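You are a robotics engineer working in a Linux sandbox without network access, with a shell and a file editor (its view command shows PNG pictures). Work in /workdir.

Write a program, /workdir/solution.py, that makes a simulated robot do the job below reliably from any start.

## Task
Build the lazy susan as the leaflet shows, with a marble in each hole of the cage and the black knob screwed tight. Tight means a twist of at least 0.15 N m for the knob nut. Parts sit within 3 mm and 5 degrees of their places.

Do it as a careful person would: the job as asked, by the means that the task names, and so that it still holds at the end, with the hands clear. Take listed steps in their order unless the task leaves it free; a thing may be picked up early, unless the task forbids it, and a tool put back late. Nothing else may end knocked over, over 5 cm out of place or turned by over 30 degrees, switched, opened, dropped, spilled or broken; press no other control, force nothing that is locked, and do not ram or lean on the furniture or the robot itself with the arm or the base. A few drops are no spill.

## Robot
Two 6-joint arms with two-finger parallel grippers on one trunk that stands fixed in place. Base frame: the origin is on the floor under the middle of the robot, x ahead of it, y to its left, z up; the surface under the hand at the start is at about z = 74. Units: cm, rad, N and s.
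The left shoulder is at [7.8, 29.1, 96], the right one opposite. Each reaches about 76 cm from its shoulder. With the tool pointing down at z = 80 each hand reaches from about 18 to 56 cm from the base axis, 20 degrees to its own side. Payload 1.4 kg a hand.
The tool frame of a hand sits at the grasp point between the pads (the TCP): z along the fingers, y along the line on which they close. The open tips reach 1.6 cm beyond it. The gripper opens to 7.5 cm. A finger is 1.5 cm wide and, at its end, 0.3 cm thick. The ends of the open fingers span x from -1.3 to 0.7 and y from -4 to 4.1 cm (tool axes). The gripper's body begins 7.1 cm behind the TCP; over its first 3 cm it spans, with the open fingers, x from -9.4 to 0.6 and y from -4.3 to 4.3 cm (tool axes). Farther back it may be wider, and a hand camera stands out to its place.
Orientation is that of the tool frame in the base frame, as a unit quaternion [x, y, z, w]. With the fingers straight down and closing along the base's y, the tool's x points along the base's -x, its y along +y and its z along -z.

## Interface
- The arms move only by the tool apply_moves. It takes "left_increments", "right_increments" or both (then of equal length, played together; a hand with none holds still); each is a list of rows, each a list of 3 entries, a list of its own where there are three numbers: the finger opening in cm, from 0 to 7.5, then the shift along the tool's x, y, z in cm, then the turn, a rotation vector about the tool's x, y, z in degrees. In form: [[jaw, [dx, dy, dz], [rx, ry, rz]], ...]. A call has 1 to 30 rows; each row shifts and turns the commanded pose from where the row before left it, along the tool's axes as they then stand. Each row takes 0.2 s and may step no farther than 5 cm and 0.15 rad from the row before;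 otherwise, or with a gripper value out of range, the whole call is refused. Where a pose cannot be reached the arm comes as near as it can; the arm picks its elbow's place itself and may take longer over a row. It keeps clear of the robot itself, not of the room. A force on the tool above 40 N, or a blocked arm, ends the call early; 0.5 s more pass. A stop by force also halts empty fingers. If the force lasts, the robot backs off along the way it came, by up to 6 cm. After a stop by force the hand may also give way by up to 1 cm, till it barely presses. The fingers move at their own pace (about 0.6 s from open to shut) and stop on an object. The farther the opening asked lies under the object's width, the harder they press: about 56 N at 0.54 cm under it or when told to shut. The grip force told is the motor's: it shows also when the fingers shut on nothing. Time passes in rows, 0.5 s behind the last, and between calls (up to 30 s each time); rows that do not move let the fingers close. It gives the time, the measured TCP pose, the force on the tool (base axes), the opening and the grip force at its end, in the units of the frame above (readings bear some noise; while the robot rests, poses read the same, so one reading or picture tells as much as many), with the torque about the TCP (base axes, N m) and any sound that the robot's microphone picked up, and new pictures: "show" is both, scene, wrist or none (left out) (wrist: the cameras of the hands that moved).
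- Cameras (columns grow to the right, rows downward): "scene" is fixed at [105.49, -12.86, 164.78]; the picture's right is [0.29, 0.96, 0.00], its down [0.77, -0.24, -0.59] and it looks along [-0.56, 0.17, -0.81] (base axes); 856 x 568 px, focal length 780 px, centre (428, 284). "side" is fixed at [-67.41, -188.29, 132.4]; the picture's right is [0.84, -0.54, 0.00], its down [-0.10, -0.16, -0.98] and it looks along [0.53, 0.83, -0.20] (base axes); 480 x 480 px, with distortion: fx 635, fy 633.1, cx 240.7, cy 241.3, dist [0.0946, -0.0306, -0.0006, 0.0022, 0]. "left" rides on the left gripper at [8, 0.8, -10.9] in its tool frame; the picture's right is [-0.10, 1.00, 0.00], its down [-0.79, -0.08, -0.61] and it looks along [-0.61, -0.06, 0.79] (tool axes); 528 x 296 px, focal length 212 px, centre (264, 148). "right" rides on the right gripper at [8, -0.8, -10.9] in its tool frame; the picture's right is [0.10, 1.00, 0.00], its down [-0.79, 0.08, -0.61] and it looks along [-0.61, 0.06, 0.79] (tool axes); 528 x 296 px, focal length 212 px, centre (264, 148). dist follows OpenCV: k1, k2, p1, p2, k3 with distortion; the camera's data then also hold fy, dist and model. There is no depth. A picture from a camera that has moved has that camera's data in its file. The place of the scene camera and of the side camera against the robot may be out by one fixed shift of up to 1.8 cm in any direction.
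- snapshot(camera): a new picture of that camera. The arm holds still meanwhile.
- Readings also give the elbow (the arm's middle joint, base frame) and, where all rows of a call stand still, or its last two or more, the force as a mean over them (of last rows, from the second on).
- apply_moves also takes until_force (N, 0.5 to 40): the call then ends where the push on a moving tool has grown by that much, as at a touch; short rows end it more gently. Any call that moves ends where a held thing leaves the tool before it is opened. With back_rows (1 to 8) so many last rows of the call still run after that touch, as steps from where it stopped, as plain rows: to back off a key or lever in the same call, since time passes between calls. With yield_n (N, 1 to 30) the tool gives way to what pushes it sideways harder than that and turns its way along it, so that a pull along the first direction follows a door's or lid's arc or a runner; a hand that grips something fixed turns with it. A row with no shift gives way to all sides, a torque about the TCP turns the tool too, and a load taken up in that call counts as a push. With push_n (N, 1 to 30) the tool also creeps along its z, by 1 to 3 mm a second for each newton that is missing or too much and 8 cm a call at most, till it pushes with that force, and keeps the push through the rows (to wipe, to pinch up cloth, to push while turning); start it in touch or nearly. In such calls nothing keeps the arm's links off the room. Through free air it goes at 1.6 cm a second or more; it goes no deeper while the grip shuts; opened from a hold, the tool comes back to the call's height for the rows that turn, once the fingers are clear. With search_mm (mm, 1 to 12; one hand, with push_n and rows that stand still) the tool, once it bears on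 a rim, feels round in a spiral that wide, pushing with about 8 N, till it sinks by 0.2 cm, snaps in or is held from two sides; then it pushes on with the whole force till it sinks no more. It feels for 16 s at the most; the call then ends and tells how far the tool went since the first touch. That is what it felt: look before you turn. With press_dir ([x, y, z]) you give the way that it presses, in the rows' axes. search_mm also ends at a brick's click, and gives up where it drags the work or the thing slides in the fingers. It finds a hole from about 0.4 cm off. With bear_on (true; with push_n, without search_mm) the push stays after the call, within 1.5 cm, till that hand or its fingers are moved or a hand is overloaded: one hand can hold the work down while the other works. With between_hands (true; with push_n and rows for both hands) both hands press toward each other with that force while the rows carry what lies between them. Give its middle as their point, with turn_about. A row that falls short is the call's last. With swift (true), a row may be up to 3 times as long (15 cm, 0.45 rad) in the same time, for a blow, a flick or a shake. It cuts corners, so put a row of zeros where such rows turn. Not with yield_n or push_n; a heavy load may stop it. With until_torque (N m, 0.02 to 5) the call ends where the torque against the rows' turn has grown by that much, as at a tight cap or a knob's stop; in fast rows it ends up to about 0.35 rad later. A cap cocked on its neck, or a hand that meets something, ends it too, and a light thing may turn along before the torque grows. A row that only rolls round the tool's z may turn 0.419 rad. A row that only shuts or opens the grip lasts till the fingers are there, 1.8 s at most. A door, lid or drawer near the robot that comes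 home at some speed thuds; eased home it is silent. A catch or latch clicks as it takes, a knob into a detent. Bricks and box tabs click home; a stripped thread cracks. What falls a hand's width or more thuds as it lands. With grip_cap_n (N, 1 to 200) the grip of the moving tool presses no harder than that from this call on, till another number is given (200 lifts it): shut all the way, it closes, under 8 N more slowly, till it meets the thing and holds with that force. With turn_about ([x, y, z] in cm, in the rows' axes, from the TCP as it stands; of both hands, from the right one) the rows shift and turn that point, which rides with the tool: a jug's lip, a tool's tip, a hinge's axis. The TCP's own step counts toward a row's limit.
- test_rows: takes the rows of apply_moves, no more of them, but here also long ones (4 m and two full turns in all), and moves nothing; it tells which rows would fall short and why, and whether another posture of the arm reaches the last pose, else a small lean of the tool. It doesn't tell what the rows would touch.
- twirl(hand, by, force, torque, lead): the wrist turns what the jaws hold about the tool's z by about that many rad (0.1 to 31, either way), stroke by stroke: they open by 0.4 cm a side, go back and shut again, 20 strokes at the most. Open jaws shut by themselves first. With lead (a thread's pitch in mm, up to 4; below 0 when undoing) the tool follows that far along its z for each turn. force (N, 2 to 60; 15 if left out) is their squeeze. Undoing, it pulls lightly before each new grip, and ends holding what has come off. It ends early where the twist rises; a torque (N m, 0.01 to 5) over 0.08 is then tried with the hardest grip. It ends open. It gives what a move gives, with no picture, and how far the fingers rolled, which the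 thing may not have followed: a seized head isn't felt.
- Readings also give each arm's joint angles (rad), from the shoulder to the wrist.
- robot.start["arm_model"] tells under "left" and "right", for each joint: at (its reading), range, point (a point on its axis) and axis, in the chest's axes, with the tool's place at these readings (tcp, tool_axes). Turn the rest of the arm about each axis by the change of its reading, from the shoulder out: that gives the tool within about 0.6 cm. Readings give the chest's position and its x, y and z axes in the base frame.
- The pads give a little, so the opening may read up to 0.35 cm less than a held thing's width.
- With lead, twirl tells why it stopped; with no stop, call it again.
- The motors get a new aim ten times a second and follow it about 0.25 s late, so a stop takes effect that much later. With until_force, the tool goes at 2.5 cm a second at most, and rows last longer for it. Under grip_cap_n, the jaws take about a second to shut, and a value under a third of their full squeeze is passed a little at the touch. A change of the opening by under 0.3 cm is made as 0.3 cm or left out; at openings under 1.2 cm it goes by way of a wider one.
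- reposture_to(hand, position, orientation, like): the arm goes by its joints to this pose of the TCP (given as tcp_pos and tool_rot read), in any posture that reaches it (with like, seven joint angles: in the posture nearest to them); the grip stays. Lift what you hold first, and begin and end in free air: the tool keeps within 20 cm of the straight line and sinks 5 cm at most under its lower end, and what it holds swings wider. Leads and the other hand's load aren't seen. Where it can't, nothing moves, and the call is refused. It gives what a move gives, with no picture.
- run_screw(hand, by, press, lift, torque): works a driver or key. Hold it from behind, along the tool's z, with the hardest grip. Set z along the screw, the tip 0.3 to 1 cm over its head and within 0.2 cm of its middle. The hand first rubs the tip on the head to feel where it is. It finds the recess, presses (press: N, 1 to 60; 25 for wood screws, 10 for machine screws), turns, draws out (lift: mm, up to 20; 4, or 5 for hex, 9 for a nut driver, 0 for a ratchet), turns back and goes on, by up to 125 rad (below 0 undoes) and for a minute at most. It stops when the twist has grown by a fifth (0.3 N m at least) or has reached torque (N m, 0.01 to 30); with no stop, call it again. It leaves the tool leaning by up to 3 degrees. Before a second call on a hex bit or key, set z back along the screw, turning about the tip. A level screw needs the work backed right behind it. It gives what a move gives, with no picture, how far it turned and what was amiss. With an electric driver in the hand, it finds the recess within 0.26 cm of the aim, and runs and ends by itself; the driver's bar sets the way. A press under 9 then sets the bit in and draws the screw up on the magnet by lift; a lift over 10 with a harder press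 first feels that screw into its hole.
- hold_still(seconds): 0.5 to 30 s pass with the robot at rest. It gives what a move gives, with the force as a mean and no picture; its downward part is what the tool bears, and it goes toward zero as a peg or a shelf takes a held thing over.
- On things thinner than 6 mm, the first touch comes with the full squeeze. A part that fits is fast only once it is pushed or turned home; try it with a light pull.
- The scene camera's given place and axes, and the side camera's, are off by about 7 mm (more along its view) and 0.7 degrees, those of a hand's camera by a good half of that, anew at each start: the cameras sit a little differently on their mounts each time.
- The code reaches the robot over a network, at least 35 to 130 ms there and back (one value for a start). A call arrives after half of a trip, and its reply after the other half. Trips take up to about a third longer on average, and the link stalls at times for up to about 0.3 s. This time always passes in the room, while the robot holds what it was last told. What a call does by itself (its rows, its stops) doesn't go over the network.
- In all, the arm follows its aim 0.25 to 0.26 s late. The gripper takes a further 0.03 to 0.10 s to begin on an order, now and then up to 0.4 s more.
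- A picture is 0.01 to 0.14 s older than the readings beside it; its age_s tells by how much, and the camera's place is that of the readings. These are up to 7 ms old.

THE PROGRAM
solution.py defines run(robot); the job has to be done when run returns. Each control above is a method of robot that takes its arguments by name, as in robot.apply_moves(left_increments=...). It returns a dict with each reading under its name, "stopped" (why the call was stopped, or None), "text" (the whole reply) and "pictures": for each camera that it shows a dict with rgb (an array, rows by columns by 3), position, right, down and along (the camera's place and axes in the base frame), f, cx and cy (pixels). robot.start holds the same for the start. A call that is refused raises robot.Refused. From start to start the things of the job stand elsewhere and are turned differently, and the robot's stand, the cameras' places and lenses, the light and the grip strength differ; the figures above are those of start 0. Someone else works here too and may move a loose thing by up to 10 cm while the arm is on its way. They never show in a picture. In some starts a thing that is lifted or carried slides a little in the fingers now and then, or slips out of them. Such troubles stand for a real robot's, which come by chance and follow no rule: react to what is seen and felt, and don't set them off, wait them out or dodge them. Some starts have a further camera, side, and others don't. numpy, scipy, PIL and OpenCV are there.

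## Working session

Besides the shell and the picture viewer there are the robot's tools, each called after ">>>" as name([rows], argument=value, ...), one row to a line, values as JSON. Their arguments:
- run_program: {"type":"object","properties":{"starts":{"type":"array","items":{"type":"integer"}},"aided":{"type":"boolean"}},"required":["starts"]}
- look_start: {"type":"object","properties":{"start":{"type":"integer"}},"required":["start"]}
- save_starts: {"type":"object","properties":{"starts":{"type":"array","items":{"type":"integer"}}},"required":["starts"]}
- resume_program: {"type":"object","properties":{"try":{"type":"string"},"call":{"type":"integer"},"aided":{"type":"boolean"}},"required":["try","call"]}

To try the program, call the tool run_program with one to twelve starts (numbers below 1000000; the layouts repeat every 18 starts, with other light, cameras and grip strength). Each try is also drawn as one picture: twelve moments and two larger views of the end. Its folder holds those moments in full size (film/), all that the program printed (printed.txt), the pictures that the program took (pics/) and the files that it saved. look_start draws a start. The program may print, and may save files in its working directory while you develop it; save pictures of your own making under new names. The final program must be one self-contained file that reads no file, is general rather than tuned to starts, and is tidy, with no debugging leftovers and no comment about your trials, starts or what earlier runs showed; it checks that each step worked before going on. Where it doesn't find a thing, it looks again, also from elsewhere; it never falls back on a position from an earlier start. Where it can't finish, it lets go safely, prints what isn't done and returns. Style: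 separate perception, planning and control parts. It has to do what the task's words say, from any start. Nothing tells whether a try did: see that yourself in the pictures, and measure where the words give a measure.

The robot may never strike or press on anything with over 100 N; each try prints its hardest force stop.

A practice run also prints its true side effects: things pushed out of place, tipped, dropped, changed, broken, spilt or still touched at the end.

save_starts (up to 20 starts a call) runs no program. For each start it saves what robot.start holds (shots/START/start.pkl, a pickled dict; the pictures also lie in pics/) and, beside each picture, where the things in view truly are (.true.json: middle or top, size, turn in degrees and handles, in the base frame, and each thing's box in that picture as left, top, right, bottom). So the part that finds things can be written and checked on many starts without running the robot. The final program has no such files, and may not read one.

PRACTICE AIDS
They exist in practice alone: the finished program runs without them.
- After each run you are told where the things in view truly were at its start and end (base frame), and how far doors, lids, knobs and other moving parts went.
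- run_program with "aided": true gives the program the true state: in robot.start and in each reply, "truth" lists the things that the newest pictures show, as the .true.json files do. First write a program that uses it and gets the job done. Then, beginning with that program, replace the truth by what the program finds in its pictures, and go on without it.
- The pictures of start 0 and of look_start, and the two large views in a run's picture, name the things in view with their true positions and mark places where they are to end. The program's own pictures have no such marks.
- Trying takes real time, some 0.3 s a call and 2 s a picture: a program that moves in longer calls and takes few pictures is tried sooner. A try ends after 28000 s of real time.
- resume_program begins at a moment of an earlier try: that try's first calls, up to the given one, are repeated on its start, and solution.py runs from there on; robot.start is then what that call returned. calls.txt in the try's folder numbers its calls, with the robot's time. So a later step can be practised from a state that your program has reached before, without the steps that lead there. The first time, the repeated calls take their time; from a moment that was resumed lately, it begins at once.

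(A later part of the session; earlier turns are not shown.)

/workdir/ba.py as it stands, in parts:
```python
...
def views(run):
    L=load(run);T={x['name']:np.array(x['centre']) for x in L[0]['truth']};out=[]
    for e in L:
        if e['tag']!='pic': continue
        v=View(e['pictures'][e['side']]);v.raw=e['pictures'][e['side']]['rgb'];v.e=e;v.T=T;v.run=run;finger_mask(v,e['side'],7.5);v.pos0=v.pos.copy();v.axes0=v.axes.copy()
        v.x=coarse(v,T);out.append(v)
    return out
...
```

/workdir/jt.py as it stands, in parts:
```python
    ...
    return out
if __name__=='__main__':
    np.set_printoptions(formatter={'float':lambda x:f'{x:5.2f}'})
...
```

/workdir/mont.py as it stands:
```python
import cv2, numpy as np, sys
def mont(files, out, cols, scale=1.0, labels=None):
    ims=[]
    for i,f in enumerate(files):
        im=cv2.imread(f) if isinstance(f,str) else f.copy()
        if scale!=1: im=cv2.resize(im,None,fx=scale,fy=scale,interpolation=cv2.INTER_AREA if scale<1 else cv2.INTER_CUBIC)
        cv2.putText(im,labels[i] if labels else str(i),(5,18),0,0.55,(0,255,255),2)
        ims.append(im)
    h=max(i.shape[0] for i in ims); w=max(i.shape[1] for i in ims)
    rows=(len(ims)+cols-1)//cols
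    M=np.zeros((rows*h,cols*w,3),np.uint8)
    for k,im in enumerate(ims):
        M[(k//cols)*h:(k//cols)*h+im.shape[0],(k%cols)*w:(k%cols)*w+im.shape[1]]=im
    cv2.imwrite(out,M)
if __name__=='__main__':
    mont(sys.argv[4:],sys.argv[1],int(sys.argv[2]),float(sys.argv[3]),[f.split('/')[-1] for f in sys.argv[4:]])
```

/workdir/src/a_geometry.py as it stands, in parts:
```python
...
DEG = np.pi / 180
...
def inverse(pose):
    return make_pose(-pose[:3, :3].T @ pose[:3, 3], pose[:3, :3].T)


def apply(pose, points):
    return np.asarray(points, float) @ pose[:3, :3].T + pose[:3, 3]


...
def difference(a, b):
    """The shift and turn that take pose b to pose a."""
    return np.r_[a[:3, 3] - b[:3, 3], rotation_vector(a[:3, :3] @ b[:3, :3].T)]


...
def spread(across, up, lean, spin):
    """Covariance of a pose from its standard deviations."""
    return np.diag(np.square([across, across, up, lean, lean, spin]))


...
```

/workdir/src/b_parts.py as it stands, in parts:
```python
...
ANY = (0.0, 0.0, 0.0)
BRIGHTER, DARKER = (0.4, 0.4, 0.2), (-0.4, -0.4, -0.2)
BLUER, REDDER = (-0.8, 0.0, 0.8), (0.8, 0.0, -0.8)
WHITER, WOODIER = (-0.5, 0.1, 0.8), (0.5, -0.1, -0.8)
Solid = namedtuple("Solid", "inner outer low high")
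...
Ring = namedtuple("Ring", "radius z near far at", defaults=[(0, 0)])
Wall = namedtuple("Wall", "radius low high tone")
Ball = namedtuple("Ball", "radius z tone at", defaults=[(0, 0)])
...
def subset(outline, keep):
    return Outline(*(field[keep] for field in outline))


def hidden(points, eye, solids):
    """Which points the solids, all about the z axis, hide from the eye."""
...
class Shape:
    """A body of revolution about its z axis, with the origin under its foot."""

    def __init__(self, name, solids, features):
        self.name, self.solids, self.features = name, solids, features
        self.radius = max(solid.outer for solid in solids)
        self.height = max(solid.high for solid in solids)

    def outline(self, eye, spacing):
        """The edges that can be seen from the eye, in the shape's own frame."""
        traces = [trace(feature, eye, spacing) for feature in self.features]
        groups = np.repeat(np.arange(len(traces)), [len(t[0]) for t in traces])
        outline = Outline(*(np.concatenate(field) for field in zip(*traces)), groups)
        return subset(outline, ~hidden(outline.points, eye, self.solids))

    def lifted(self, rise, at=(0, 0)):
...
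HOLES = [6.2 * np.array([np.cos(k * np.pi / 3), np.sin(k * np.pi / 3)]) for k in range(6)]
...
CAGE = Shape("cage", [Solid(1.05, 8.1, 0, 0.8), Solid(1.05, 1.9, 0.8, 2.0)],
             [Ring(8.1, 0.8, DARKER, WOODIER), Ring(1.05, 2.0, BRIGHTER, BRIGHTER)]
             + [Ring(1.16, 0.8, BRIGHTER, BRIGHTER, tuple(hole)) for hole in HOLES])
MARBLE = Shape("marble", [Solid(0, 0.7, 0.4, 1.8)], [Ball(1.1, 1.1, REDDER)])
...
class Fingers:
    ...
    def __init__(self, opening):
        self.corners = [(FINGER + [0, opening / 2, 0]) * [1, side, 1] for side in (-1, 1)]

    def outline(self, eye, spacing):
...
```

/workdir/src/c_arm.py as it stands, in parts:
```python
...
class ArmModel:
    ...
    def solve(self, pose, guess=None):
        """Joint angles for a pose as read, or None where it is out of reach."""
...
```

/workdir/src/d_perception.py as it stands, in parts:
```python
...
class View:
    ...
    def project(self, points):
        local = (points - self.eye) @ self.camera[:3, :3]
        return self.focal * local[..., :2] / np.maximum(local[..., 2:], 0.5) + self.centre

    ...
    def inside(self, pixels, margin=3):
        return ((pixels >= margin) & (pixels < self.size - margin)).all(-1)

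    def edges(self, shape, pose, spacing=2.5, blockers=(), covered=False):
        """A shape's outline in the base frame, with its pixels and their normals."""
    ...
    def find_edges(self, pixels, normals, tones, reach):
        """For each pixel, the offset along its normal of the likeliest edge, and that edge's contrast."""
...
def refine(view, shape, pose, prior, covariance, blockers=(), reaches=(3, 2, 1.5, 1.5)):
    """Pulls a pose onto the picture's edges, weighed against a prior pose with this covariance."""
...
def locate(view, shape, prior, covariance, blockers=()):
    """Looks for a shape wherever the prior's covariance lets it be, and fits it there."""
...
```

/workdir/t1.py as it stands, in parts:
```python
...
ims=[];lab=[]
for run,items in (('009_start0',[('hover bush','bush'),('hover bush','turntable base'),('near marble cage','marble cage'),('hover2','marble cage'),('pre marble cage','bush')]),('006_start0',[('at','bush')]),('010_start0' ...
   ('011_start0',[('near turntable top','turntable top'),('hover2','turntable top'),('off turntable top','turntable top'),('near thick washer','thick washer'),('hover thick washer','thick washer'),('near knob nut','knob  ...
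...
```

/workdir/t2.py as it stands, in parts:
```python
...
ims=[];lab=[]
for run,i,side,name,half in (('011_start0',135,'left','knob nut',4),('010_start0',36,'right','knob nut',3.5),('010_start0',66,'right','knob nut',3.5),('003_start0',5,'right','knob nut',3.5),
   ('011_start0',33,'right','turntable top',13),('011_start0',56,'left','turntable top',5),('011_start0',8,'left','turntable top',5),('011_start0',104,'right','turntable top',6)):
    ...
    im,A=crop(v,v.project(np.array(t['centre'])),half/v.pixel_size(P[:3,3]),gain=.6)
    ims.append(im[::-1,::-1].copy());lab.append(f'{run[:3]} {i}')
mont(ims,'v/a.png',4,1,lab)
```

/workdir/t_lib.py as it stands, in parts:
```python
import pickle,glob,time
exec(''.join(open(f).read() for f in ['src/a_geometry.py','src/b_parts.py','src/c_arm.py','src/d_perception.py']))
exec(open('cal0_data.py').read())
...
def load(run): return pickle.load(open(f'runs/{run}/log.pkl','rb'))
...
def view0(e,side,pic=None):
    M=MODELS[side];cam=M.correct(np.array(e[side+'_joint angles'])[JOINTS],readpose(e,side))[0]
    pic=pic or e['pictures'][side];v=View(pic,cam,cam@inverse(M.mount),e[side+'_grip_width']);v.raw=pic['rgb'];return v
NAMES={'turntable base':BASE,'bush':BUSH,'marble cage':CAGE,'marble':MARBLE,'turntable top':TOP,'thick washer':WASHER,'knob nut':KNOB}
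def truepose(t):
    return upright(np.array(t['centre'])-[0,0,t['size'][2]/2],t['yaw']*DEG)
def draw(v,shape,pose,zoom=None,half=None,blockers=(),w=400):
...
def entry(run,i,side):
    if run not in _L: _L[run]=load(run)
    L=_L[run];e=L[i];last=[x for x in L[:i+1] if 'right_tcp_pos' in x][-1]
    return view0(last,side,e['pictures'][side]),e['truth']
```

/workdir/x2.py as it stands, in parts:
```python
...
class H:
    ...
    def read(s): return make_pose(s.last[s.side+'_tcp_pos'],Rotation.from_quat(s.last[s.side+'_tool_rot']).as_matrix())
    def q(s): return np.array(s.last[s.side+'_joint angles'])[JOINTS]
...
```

View /workdir/v/a.png

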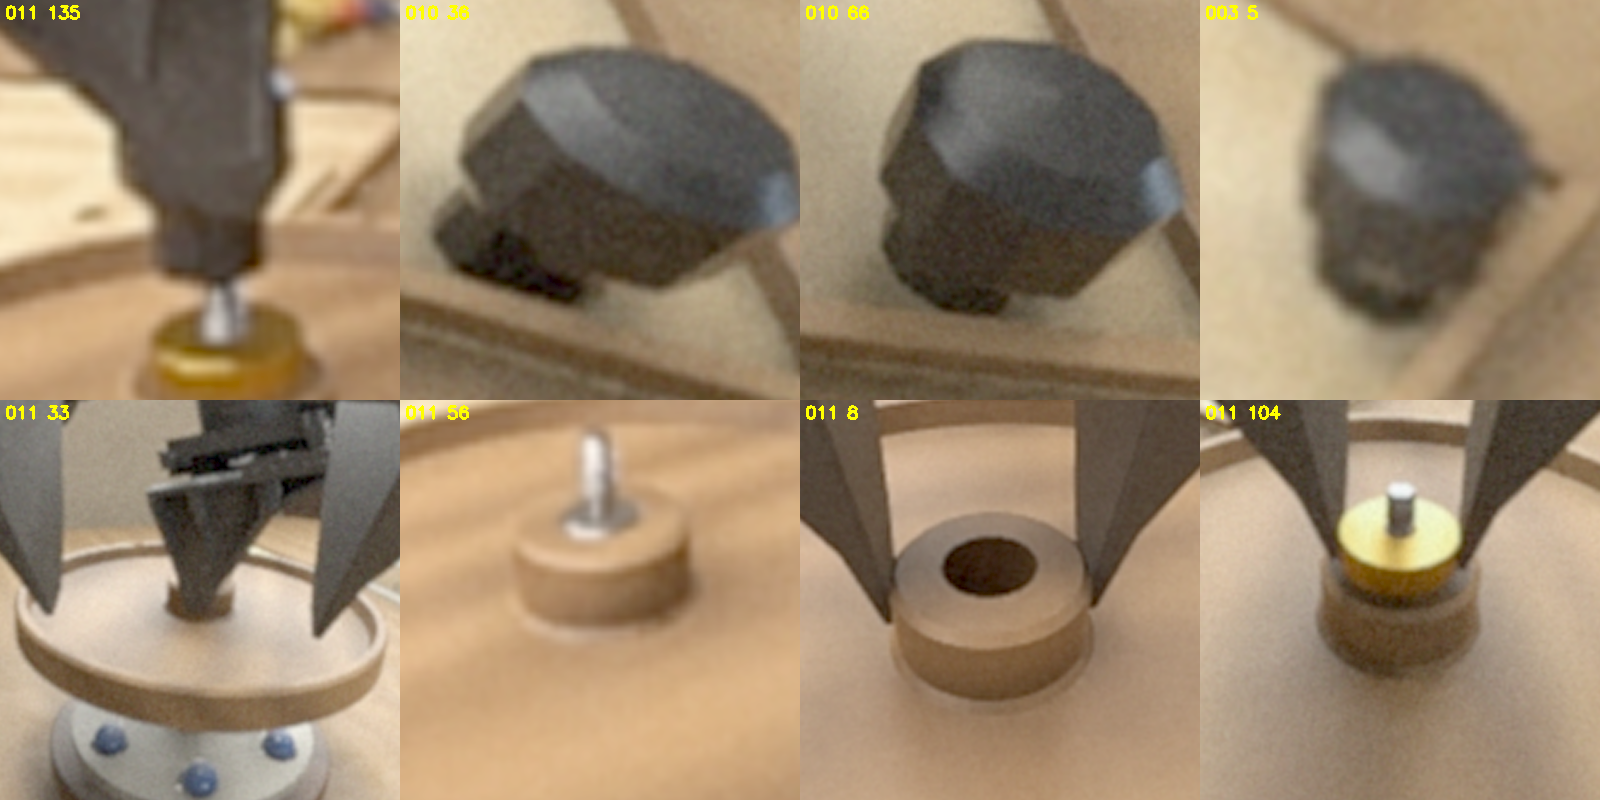

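```bash
cd /workdir && cat > fitshape.py <<'EOF'
from t_lib import *
import t_lib,sys
def allviews(name,runs,maxd=30,sides=('right',),every=1):
    out=[]
    for run in runs:
        L=load(run);last={};prev=None
        for i,e in enumerate(L):
            if 'right_tcp_pos' in e: last=e
            for side,p in (e.get('pictures') or {}).items():
                if side not in sides or 'truth' not in e or not last: continue
                ts=[t for t in e['truth'] if t['name']==name]
                if not ts: continue
                v=view0(last,side,p)
                if prev is not None and np.linalg.norm(prev-v.eye)<.5: continue
                for t in ts:
                    c=np.array(t['centre']);px=v.project(c)
                    if v.inside(px,12) and np.linalg.norm(c-v.eye)<maxd and (c-v.eye)@v.camera[:3,2]>5 and (name=='marble' or t['tilt']<2):
                        out.append((v,truepose(t),f'{run[:3]} {i}'));prev=v.eye
    return out[::every]
def fit(build,x0,views,cov,iters=5,sig=.3,minsup=.5,bias=True):
    x=np.array(x0,float);poses=[locate(v,build(*x),P,cov).pose for v,P,_ in views];b=0
    for it in range(iters):
        n=len(x);N=np.diag(np.r_[np.ones(n)/np.square(sig),1/.5**2 if bias else 1e9]);g=np.r_[(np.array(x0)-x)/np.square(sig),0];used=0;sups=[]
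        shape=build(*x)
        for k,(v,P,_) in enumerate(views):
            f=refine(v,shape,poses[k],P,cov,reaches=(2,1.5));poses[k]=pose=f.pose;sups.append(f.support)
            if f.support<minsup: continue
            used+=1;o,px,nr=v.edges(shape,pose);m,c=v.find_edges(px,nr,o.tones,2 if it<2 else 1.5)
            local=(o.points-v.eye)@v.camera[:3,:3];bp=np.c_[nr,-(nr*local[:,:2]).sum(1)/local[:,2]]@v.camera[:3,:3].T*v.focal/local[:,2:]
            J=np.zeros((len(px),n+7));J[:,n+1:]=np.c_[bp,np.cross(o.points-pose[:3,3],bp)]
            lp=apply(inverse(pose),o.points)
            for j in range(n):
                y=x.copy();y[j]+=.01;s2=build(*y)
                for gi,(a,a2) in enumerate(zip(shape.features,s2.features)):
                    sel=o.groups==gi;J[sel,j]+=(a2.radius-a.radius)/.01*(bp[sel]*o.outward[sel]).sum(1)
                    if hasattr(a,'z'): J[sel,j]+=(a2.z-a.z)/.01*(bp[sel]@pose[:3,2])
                    if hasattr(a,'at'): J[sel,j]+=bp[sel]@(pose[:3,:2]@(np.array(a2.at)-a.at)/.01)
            lum=v.light.sum(-1);s=lambda q:np.log(cv2.remap(lum,q[None].astype('f4'),None,cv2.INTER_LINEAR)[0]+.01)
            J[:,n]=np.tanh(s(px+2*nr)-s(px-2*nr))
            w=c**2/(c**2+.08**2)/.4**2/(1+(m/.8)**2);w*=min(1,100/len(w))
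            A=J.T*w@J;h=J.T*w@m;K=np.linalg.inv(cov);A[n+1:,n+1:]+=K;h[n+1:]+=K@difference(P,pose)
            S=A[:n+1,n+1:]@np.linalg.inv(A[n+1:,n+1:]);N+=A[:n+1,:n+1]-S@A[n+1:,:n+1];g+=h[:n+1]-S@h[n+1:]
        d=np.linalg.solve(N,g);x+=d[:n]
    print('used',used,'/',len(views),'x',np.round(x,3),'sd',np.round(np.sqrt(np.diag(np.linalg.inv(N))),3),'bias to bright',round(d[n],2),'sup',round(np.median(sups),2))
    return x,poses,sups
RUNS=('003_start0','006_start0','009_start0','010_start0','011_start0')
if __name__=='__main__':
  for gm in (1,1.4,1.8,2.2):
    t_lib.GAMMA=gm;print(gm)
    fit(lambda r:Shape('m',MARBLE.solids,[Ball(r,1.1,REDDER)]),[1.1],allviews('marble',RUNS,30,every=5),spread(.2,.1,.1*DEG,DEG),3,sig=.001)
    fit(lambda a,b,c:Shape('c',CAGE.solids,[Ring(8.1,a,DARKER,WOODIER),Ring(b,2,BRIGHTER,BRIGHTER)]+[Ring(c,a,BRIGHTER,BRIGHTER,tuple(h)) for h in HOLES]),[.8,1.05,1.16],allviews('marble cage',RUNS[:3],35),spread(.2,.1,.4*DEG,DEG),3)
EOF
python fitshape.py
```

```text
1
used 19 / 42 x [1.1] sd [0.  0.1] bias to bright -2.05 sup 0.47
used 23 / 23 x [0.75 1.05 1.16] sd [0.   0.01 0.3  0.06] bias to bright -0.9 sup 1.0
1.4
used 25 / 42 x [1.1] sd [0.   0.06] bias to bright -1.08 sup 0.61
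used 23 / 23 x [0.74 1.05 1.16] sd [0.   0.01 0.3  0.05] bias to bright -0.57 sup 1.0
1.8
used 25 / 42 x [1.1] sd [0.   0.04] bias to bright -0.49 sup 0.71
used 23 / 23 x [0.74 1.05 1.16] sd [0.   0.01 0.3  0.04] bias to bright -0.38 sup 1.0
2.2
used 26 / 42 x [1.1] sd [0.   0.04] bias to bright -0.17 sup 0.77
used 23 / 23 x [0.74 1.05 1.16] sd [0.01 0.01 0.3  0.04] bias to bright -0.25 sup 1.0
```

```bash
cd /workdir && cat > t3.py <<'EOF'
from fitshape import *
C=spread(.2,.1,.4*DEG,DEG);ims=[];lab=[]
def show(shape,views,poses,sups,k=2,**kw):
    for j in np.linspace(0,len(views)-1,k+2).astype(int)[1:-1]: ims.append(draw(views[j][0],shape,poses[j],**kw));lab.append(f'{views[j][2]} {sups[j]:.2f}')
cage=lambda a,b,c,d,e:Shape('c',[Solid(1.05,8.1,0,a),Solid(b,1.9,a,2)],[Ring(d,a,DARKER,WOODIER),Ring(b,2,BRIGHTER,BRIGHTER)]+[Ring(c,a,BRIGHTER,BRIGHTER,tuple(h*e/6.2)) for h in HOLES])
V=allviews('marble cage',RUNS[:3],35)
for bias in (True,False): x,p,s=fit(cage,[.8,1.05,1.16,8.1,6.2],V,C,3,sig=np.array([.3,.3,.3,.01,.1]),bias=bias)
show(cage(*x),V,p,s)
top=lambda a,b,c,d,e,f,g:Shape('t',[Solid(a,11.3,0,d),Solid(c,11.3,d,b),Solid(a,2.2,d,f)],[Ring(a,3.2,BRIGHTER,BRIGHTER),Ring(e,b,DARKER,ANY),Ring(c,b,None,BRIGHTER),Ring(c,d,None,DARKER),Ring(2.2,f,DARKER,None),Ring(2.2,g,BRIGHTER,None)])
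V=[v for v in allviews('turntable top',('003_start0','011_start0'),38,('left','right'))][:60]
x,p,s=fit(top,[1.05,2.5,10.55,1.15,11.3,2.9,1.3],V,spread(.6,.15,.6*DEG,DEG),4,sig=np.array([.3,.3,.3,.3,.1,.3,.3]),bias=False,minsup=.4)
show(top(*x),V,p,s,6)
knob=lambda a,b,c,d,e,f:Shape('k',[Solid(0,a,0,b),Solid(0,c,b,d)],[Ring(c,d,None,BRIGHTER),Wall(c,b,d,BRIGHTER),Ring(c,b,BRIGHTER,None),Wall(a,0,b,BRIGHTER),Ring(a,0,BRIGHTER,None)])
V=allviews('knob nut',RUNS,30)[:30]
x,p,s=fit(knob,[1.05,2.0,1.76,3.6,0,0],V,C,4,bias=False)
show(knob(*x),V,p,s,4)
mont(ims,'v/a.png',4,1,lab)
EOF
python t3.py
```

```text
used 23 / 23 x [0.71 1.06 1.2  8.1  6.2 ] sd [0.01 0.   0.   0.01 0.01 0.02] bias to bright -0.31 sup 1.0
used 23 / 23 x [0.7  1.03 1.16 8.12 6.2 ] sd [0.01 0.   0.   0.01 0.01 0.  ] bias to bright -0.0 sup 1.0
used 53 / 53 x [ 1.05  2.43 10.55  1.08 11.11  2.98  1.35] sd [0.   0.01 0.01 0.01 0.01 0.01 0.01 0.  ] bias to bright 0.0 sup 0.76
used 9 / 11 x [1.15 1.94 1.74 3.65 0.   0.  ] sd [0.01 0.02 0.01 0.02 0.3  0.3  0.  ] bias to bright 0.0 sup 0.75
```

View /workdir/v/a.png

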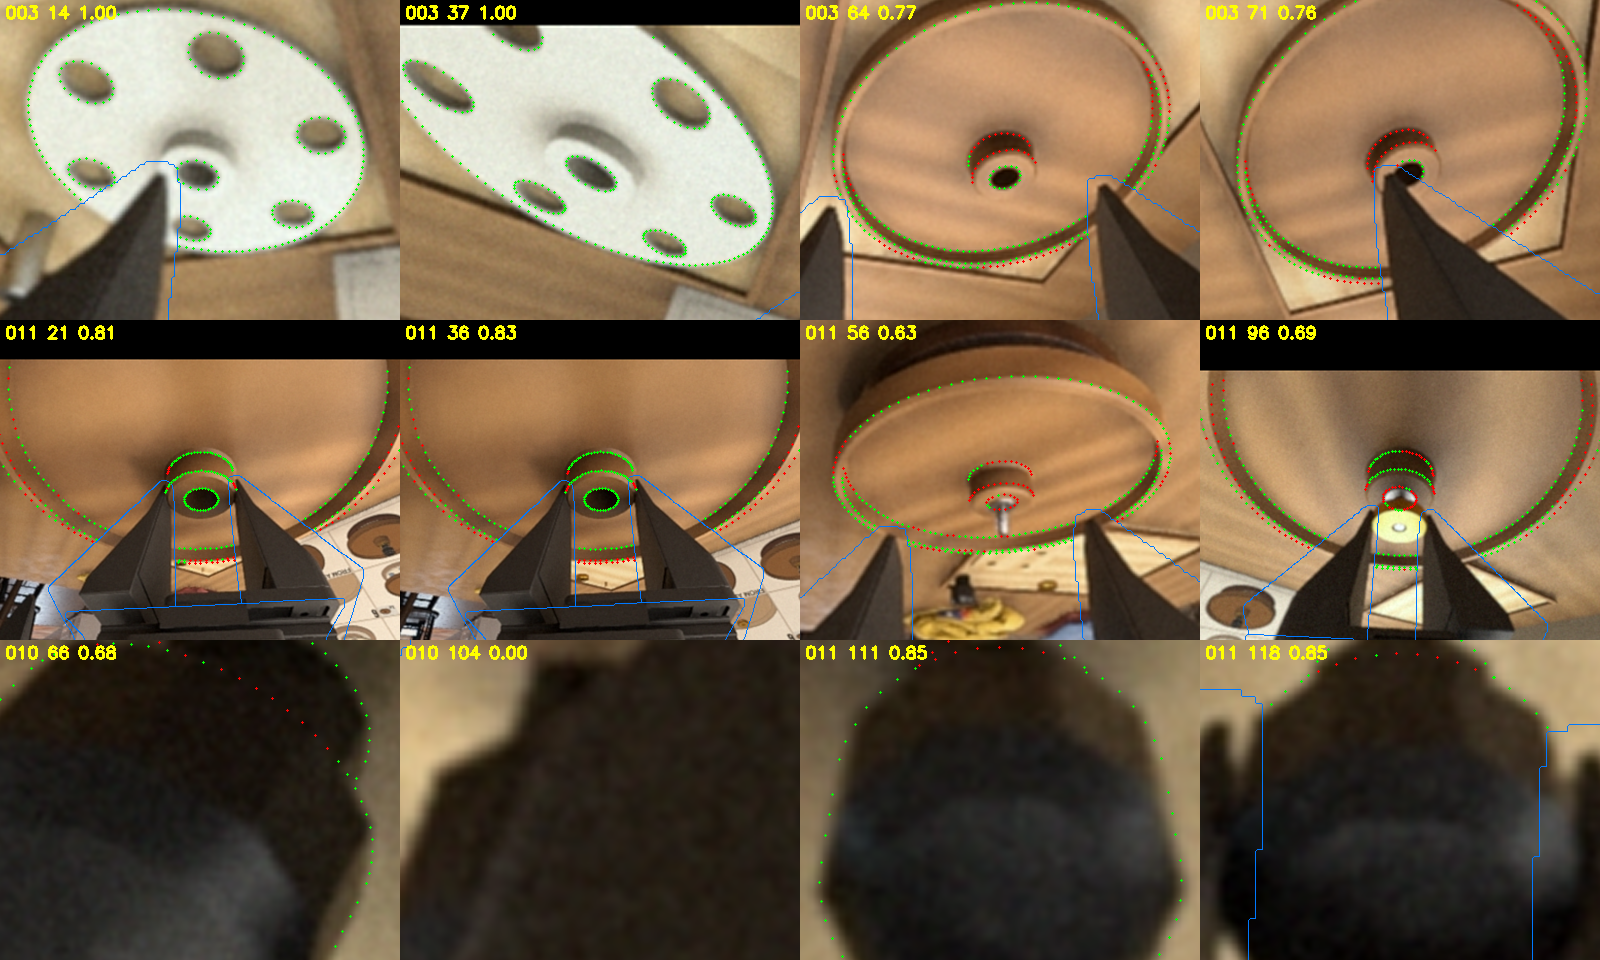

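```bash
cd /workdir && python - <<'EOF'
s=open('src/b_parts.py').read()
s=s.replace('''    def __init__(self, name, solids, features):
        self.name, self.solids, self.features = name, solids, features
''','''    def __init__(self, name, solids, features, silhouette=False):
        self.name, self.solids, self.features, self.silhouette = name, solids, features, silhouette
''')
s=s.replace('''        return subset(outline, ~hidden(outline.points, eye, self.solids))
''','''        covered = hidden(outline.points, eye, self.solids)
        if self.silhouette:
            covered |= hidden(outline.points, 2 * outline.points - eye, self.solids)
        return subset(outline, ~covered)
''')
open('src/b_parts.py','w').write(s)
EOF
cat > t3.py <<'EOF'
from fitshape import *
C=spread(.2,.1,.4*DEG,DEG);ims=[];lab=[]
def show(shape,views,poses,sups,k=2,**kw):
    for j in np.linspace(0,len(views)-1,k+2).astype(int)[1:-1]: ims.append(draw(views[j][0],shape,poses[j],**kw));lab.append(f'{views[j][2]} {sups[j]:.2f}')
top=lambda a,r1,z1,r2,z2,r3,z3,r4,z4,f,g,r0,r5:Shape('t',[Solid(a,11.0,0,1.0),Solid(10.6,11.0,1,2.3),Solid(a,2.2,1,2.9)],[Ring(a,3.2,BRIGHTER,BRIGHTER),Ring(r1,z1,DARKER,None),Ring(r2,z2,None,ANY),Ring(r3,z3,None,BRIGHTER),Ring(r4,z4,None,DARKER),Ring(2.2,f,DARKER,None),Ring(r5,g,BRIGHTER,None),Ring(r0,0,BRIGHTER,None)])
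V=[v for v in allviews('turntable top',('003_start0','011_start0'),38,('left','right')) if v[2][:3]=='003' or int(v[2][4:])<37]
x,p,s=fit(top,[1.05,11.3,2.3,11.3,2.4,10.55,2.43,10.55,1.1,2.95,1.3,11.3,2.2],V,spread(.6,.15,.6*DEG,DEG),6,sig=.25,bias=False,minsup=.4)
show(top(*x),V,p,s,8)
knob=lambda a,b,c,d,e,f:Shape('k',[Solid(0,a,0,b),Solid(0,c,b,d),Solid(0,e,d,4.1)],[Ring(c,d,None,BRIGHTER),Ring(e,4.1,None,BRIGHTER),Wall(c,b,d,BRIGHTER),Ring(c,b,BRIGHTER,None),Wall(a,0,b,BRIGHTER),Ring(a,f,BRIGHTER,None)],True)
V=allviews('knob nut',RUNS,30)[:30]
x,p,s=fit(knob,[1.1,2.0,1.76,3.6,1.4,0],V,C,5,bias=False,sig=np.array([.3,.3,.3,.3,.3,.01]))
show(knob(*x),V,p,s,4,half=50)
mont(ims,'v/a.png',4,1,lab)
EOF
python t3.py
```

```text
used 30 / 30 x [ 1.05 11.15  2.1  11.36  2.07 10.74  2.3  10.43  1.22  2.97  1.35 11.3   2.19] sd [0.   0.02 0.01 0.02 0.01 0.01 0.01 0.01 0.01 0.01 0.01 0.02 0.01 0.  ] bias to bright -0.0 sup 0.87
used 9 / 11 x [1.15 2.   1.75 3.69 1.41 0.01] sd [0.01 0.02 0.01 0.01 0.01 0.01 0.  ] bias to bright -0.0 sup 0.85
```

View /workdir/v/a.png

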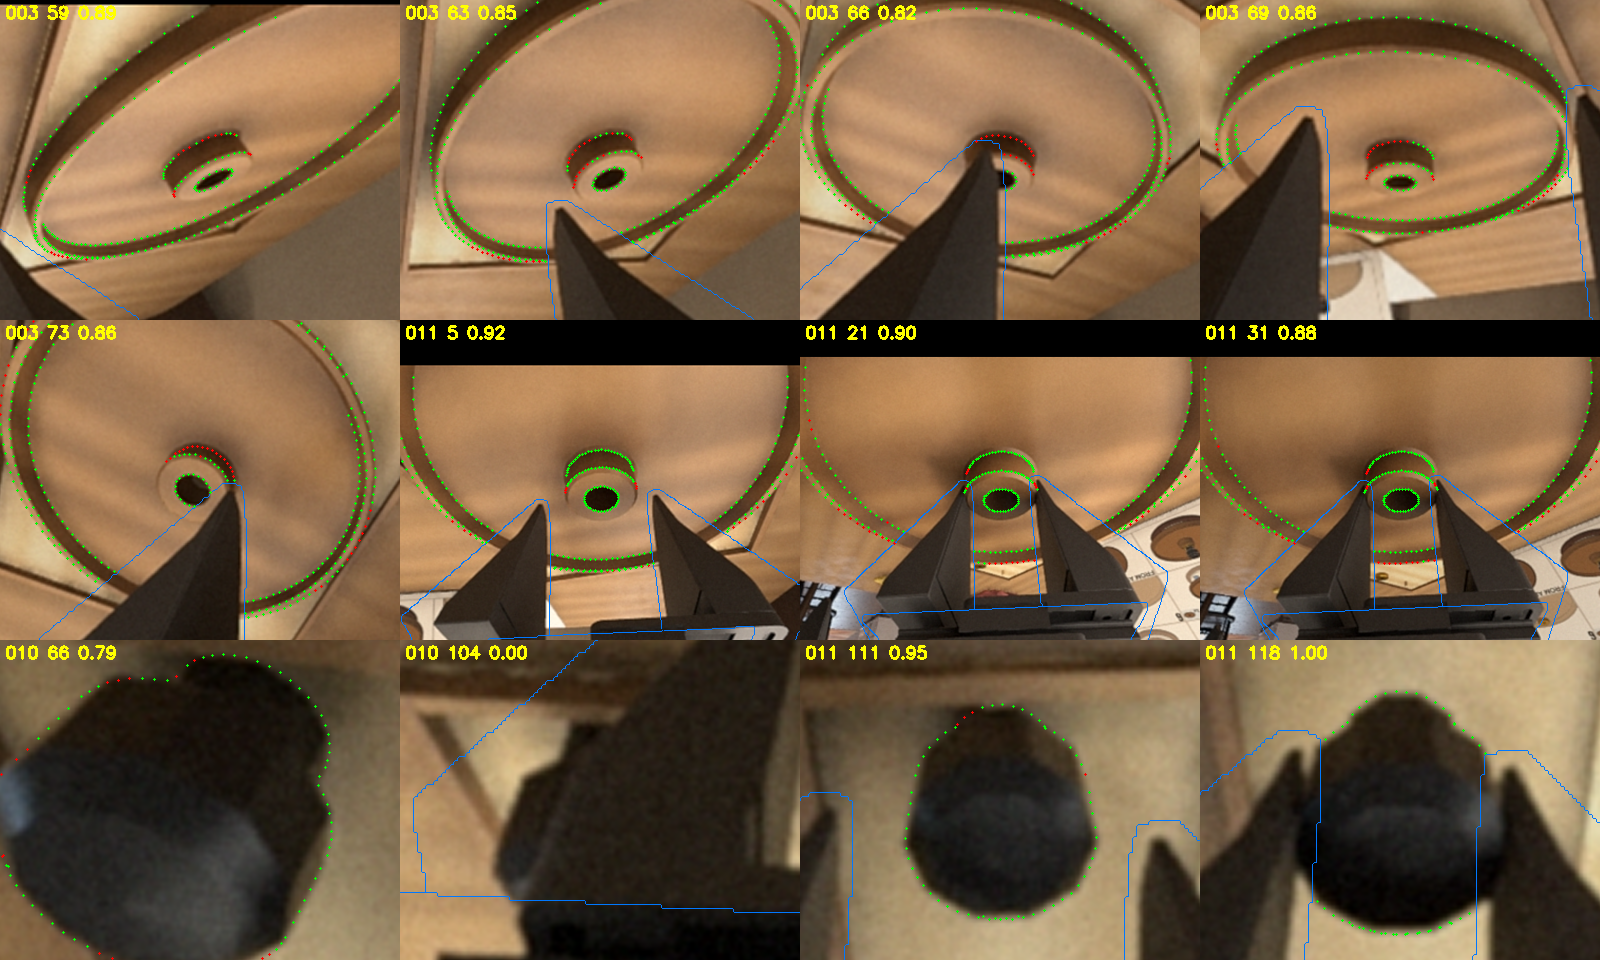

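```bash
cd /workdir
python - <<'EOF'
from mont import mont
mont([f'shots/{k}/pics/000_scene.png' for k in range(18)],'v/a.png',4,.56,[str(k) for k in range(18)])
EOF
```

```text
(no output)
```

View /workdir/v/a.png

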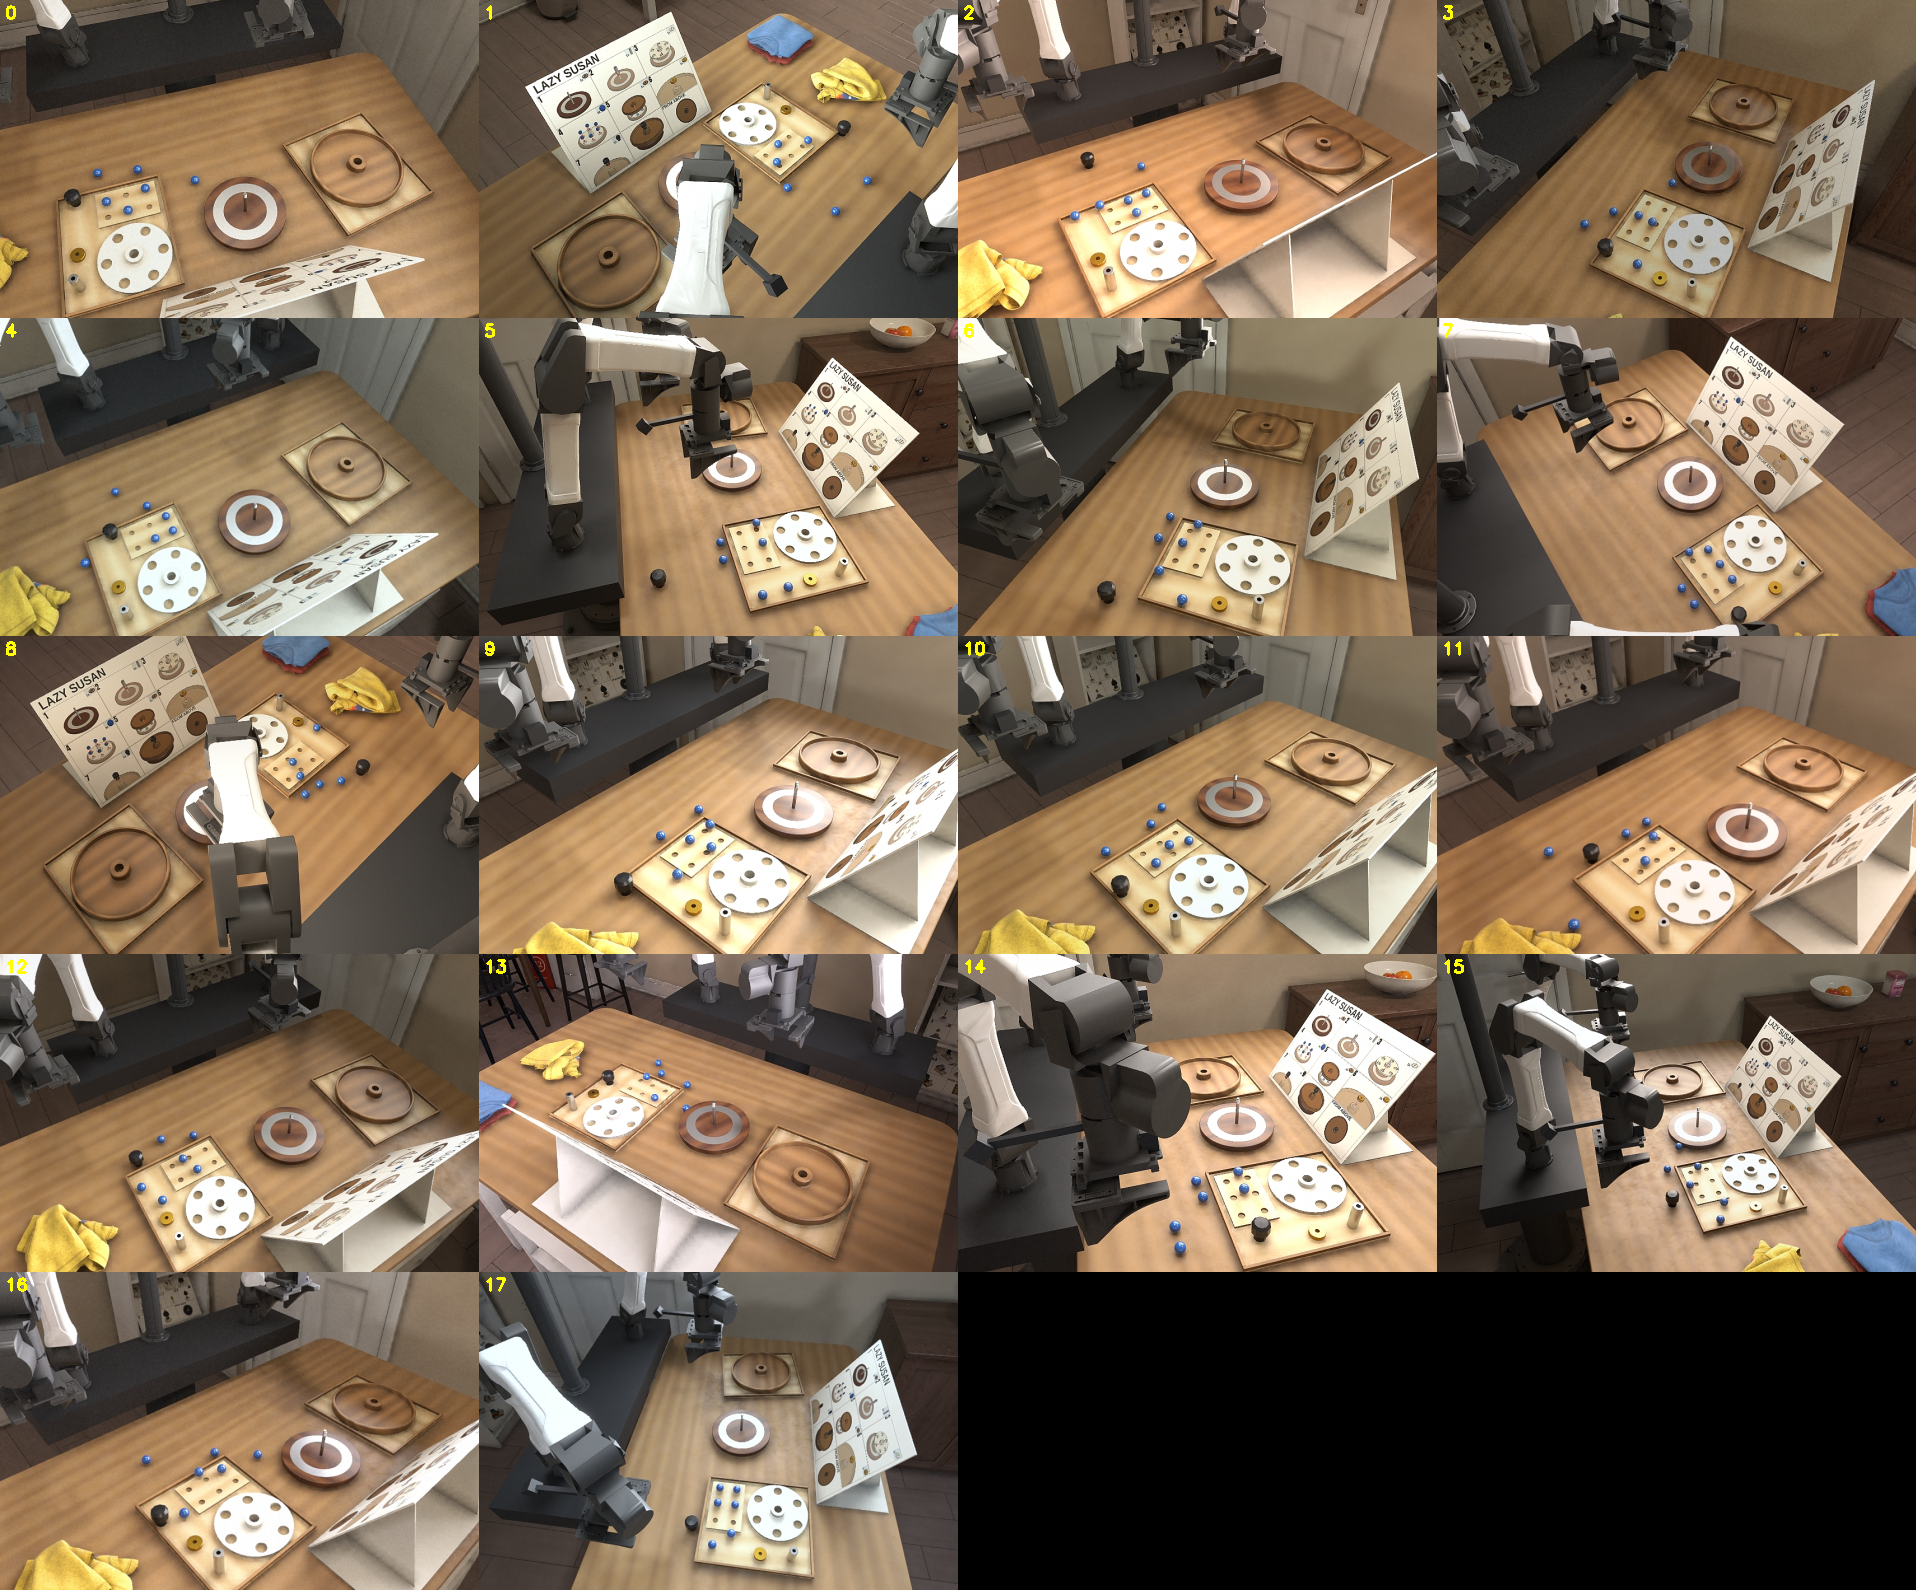

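```bash
cd /workdir && df -h . | tail -1; python - <<'EOF'
from t_lib import *
import collections
c=collections.Counter()
for run in ('003_start0','006_start0','007_start0','009_start0','010_start0','011_start0','012_start0','016_start0'):
    try: L=load(run)
    except Exception as ex: continue
    for e in L:
        for l in e.get('text','').split('\n'):
            if not l.startswith(('left_','right_','chest','time','truth')):
                import re
                c[re.sub(r'[-\d.]+','#',l)[:230]]+=1
for k,n in c.most_common(30): print(n,k)
e=load('011_start0')[5];print({k:(v if k not in('pictures','truth','text','aim') else 0) for k,v in e.items()});print({k:v for k,v in list(e['pictures'].values())[0].items() if k!='rgb'})
EOF
ls runs/011_start0/pics | head -5; head -5 runs/011_start0/calls.txt | cut -c1-200; cat runs/016_start0/printed.txt | tail -5 | cut -c1-600
```

```text
/dev/vda        252G  2.1G   80G   3% /
562 right joints allow a turn about the tool's z of: [#, #]
157 taken
76 left joints allow a turn about the tool's z of: [#, #]
3 the right tool went since the first touch: [#, #, #]
1 fingers rolled: #
1 strokes: #
1 stopped: the arm has no room for the strokes
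{'stopped': None, 'text': 0, 'time_s': 293.7, 'left_tcp_pos': [54.59, 30.78, 80.32], 'left_tool_rot': [-0.022, 0.984, -0.012, 0.175], 'left_ft_force': [4.5, 1.0, -0.4], 'left_mean force': [2.01, 0.71, 0.35], 'left_torque': [-0.03, 0.07, -0.04], 'left_grip_width': 6.5, 'left_gripper_force': 0.2, 'left_joint angles': [-0.028, 0.813, 0.0, 1.395, 0.583, 1.545, 0.023], 'left_elbow': [27.19, 30.59, 114.11], 'right_tcp_pos': [26.13, -17.08, 93.28], 'right_tool_rot': [-0.479, 0.823, 0.161, 0.257], 'right_ft_force': [2.1, 1.8, 0.3], 'right_mean force': [2.2, 2.08, 1.04], 'right_torque': [0.0, -0.07, -0.09], 'right_grip_width': 7.47, 'right_gripper_force': 0.1, 'right_joint angles': [0.408, -0.45, 0.0, 2.416, 0.672, 1.199, -0.55], 'right_elbow': [-2.7, -33.81, 119.81], "left joints allow a turn about the tool's z of": [2.094, -2.094], 'chest position': [-0.0, 0.01, 96.02], 'chest axes': [[1.0, 0.0, 0.0], [0.0, 1.0, 0.0], [0.0, 0.0, 1.0]], 'truth': 0, 'pictures': 0, 'tag': 'near turntable top', 'side': 'left', 'aim': 0}
{'position': array([43.22, 31.44, 87.75]), 'right': array([0.05, 1.  , 0.  ]), 'down': array([ 0.53, -0.03,  0.85]), 'along': array([ 0.85, -0.05, -0.53]), 'f': 212.1, 'cx': 264.0, 'cy': 148.0, 'age_s': 0.046}
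248_right.json
248_right.png
250_right.json
250_right.png
252_left.json
1 2.4 s apply_moves
2 6.6 s apply_moves
3 7.7 s apply_moves
4 9.3 s apply_moves
5 10.3 s apply_moves
```

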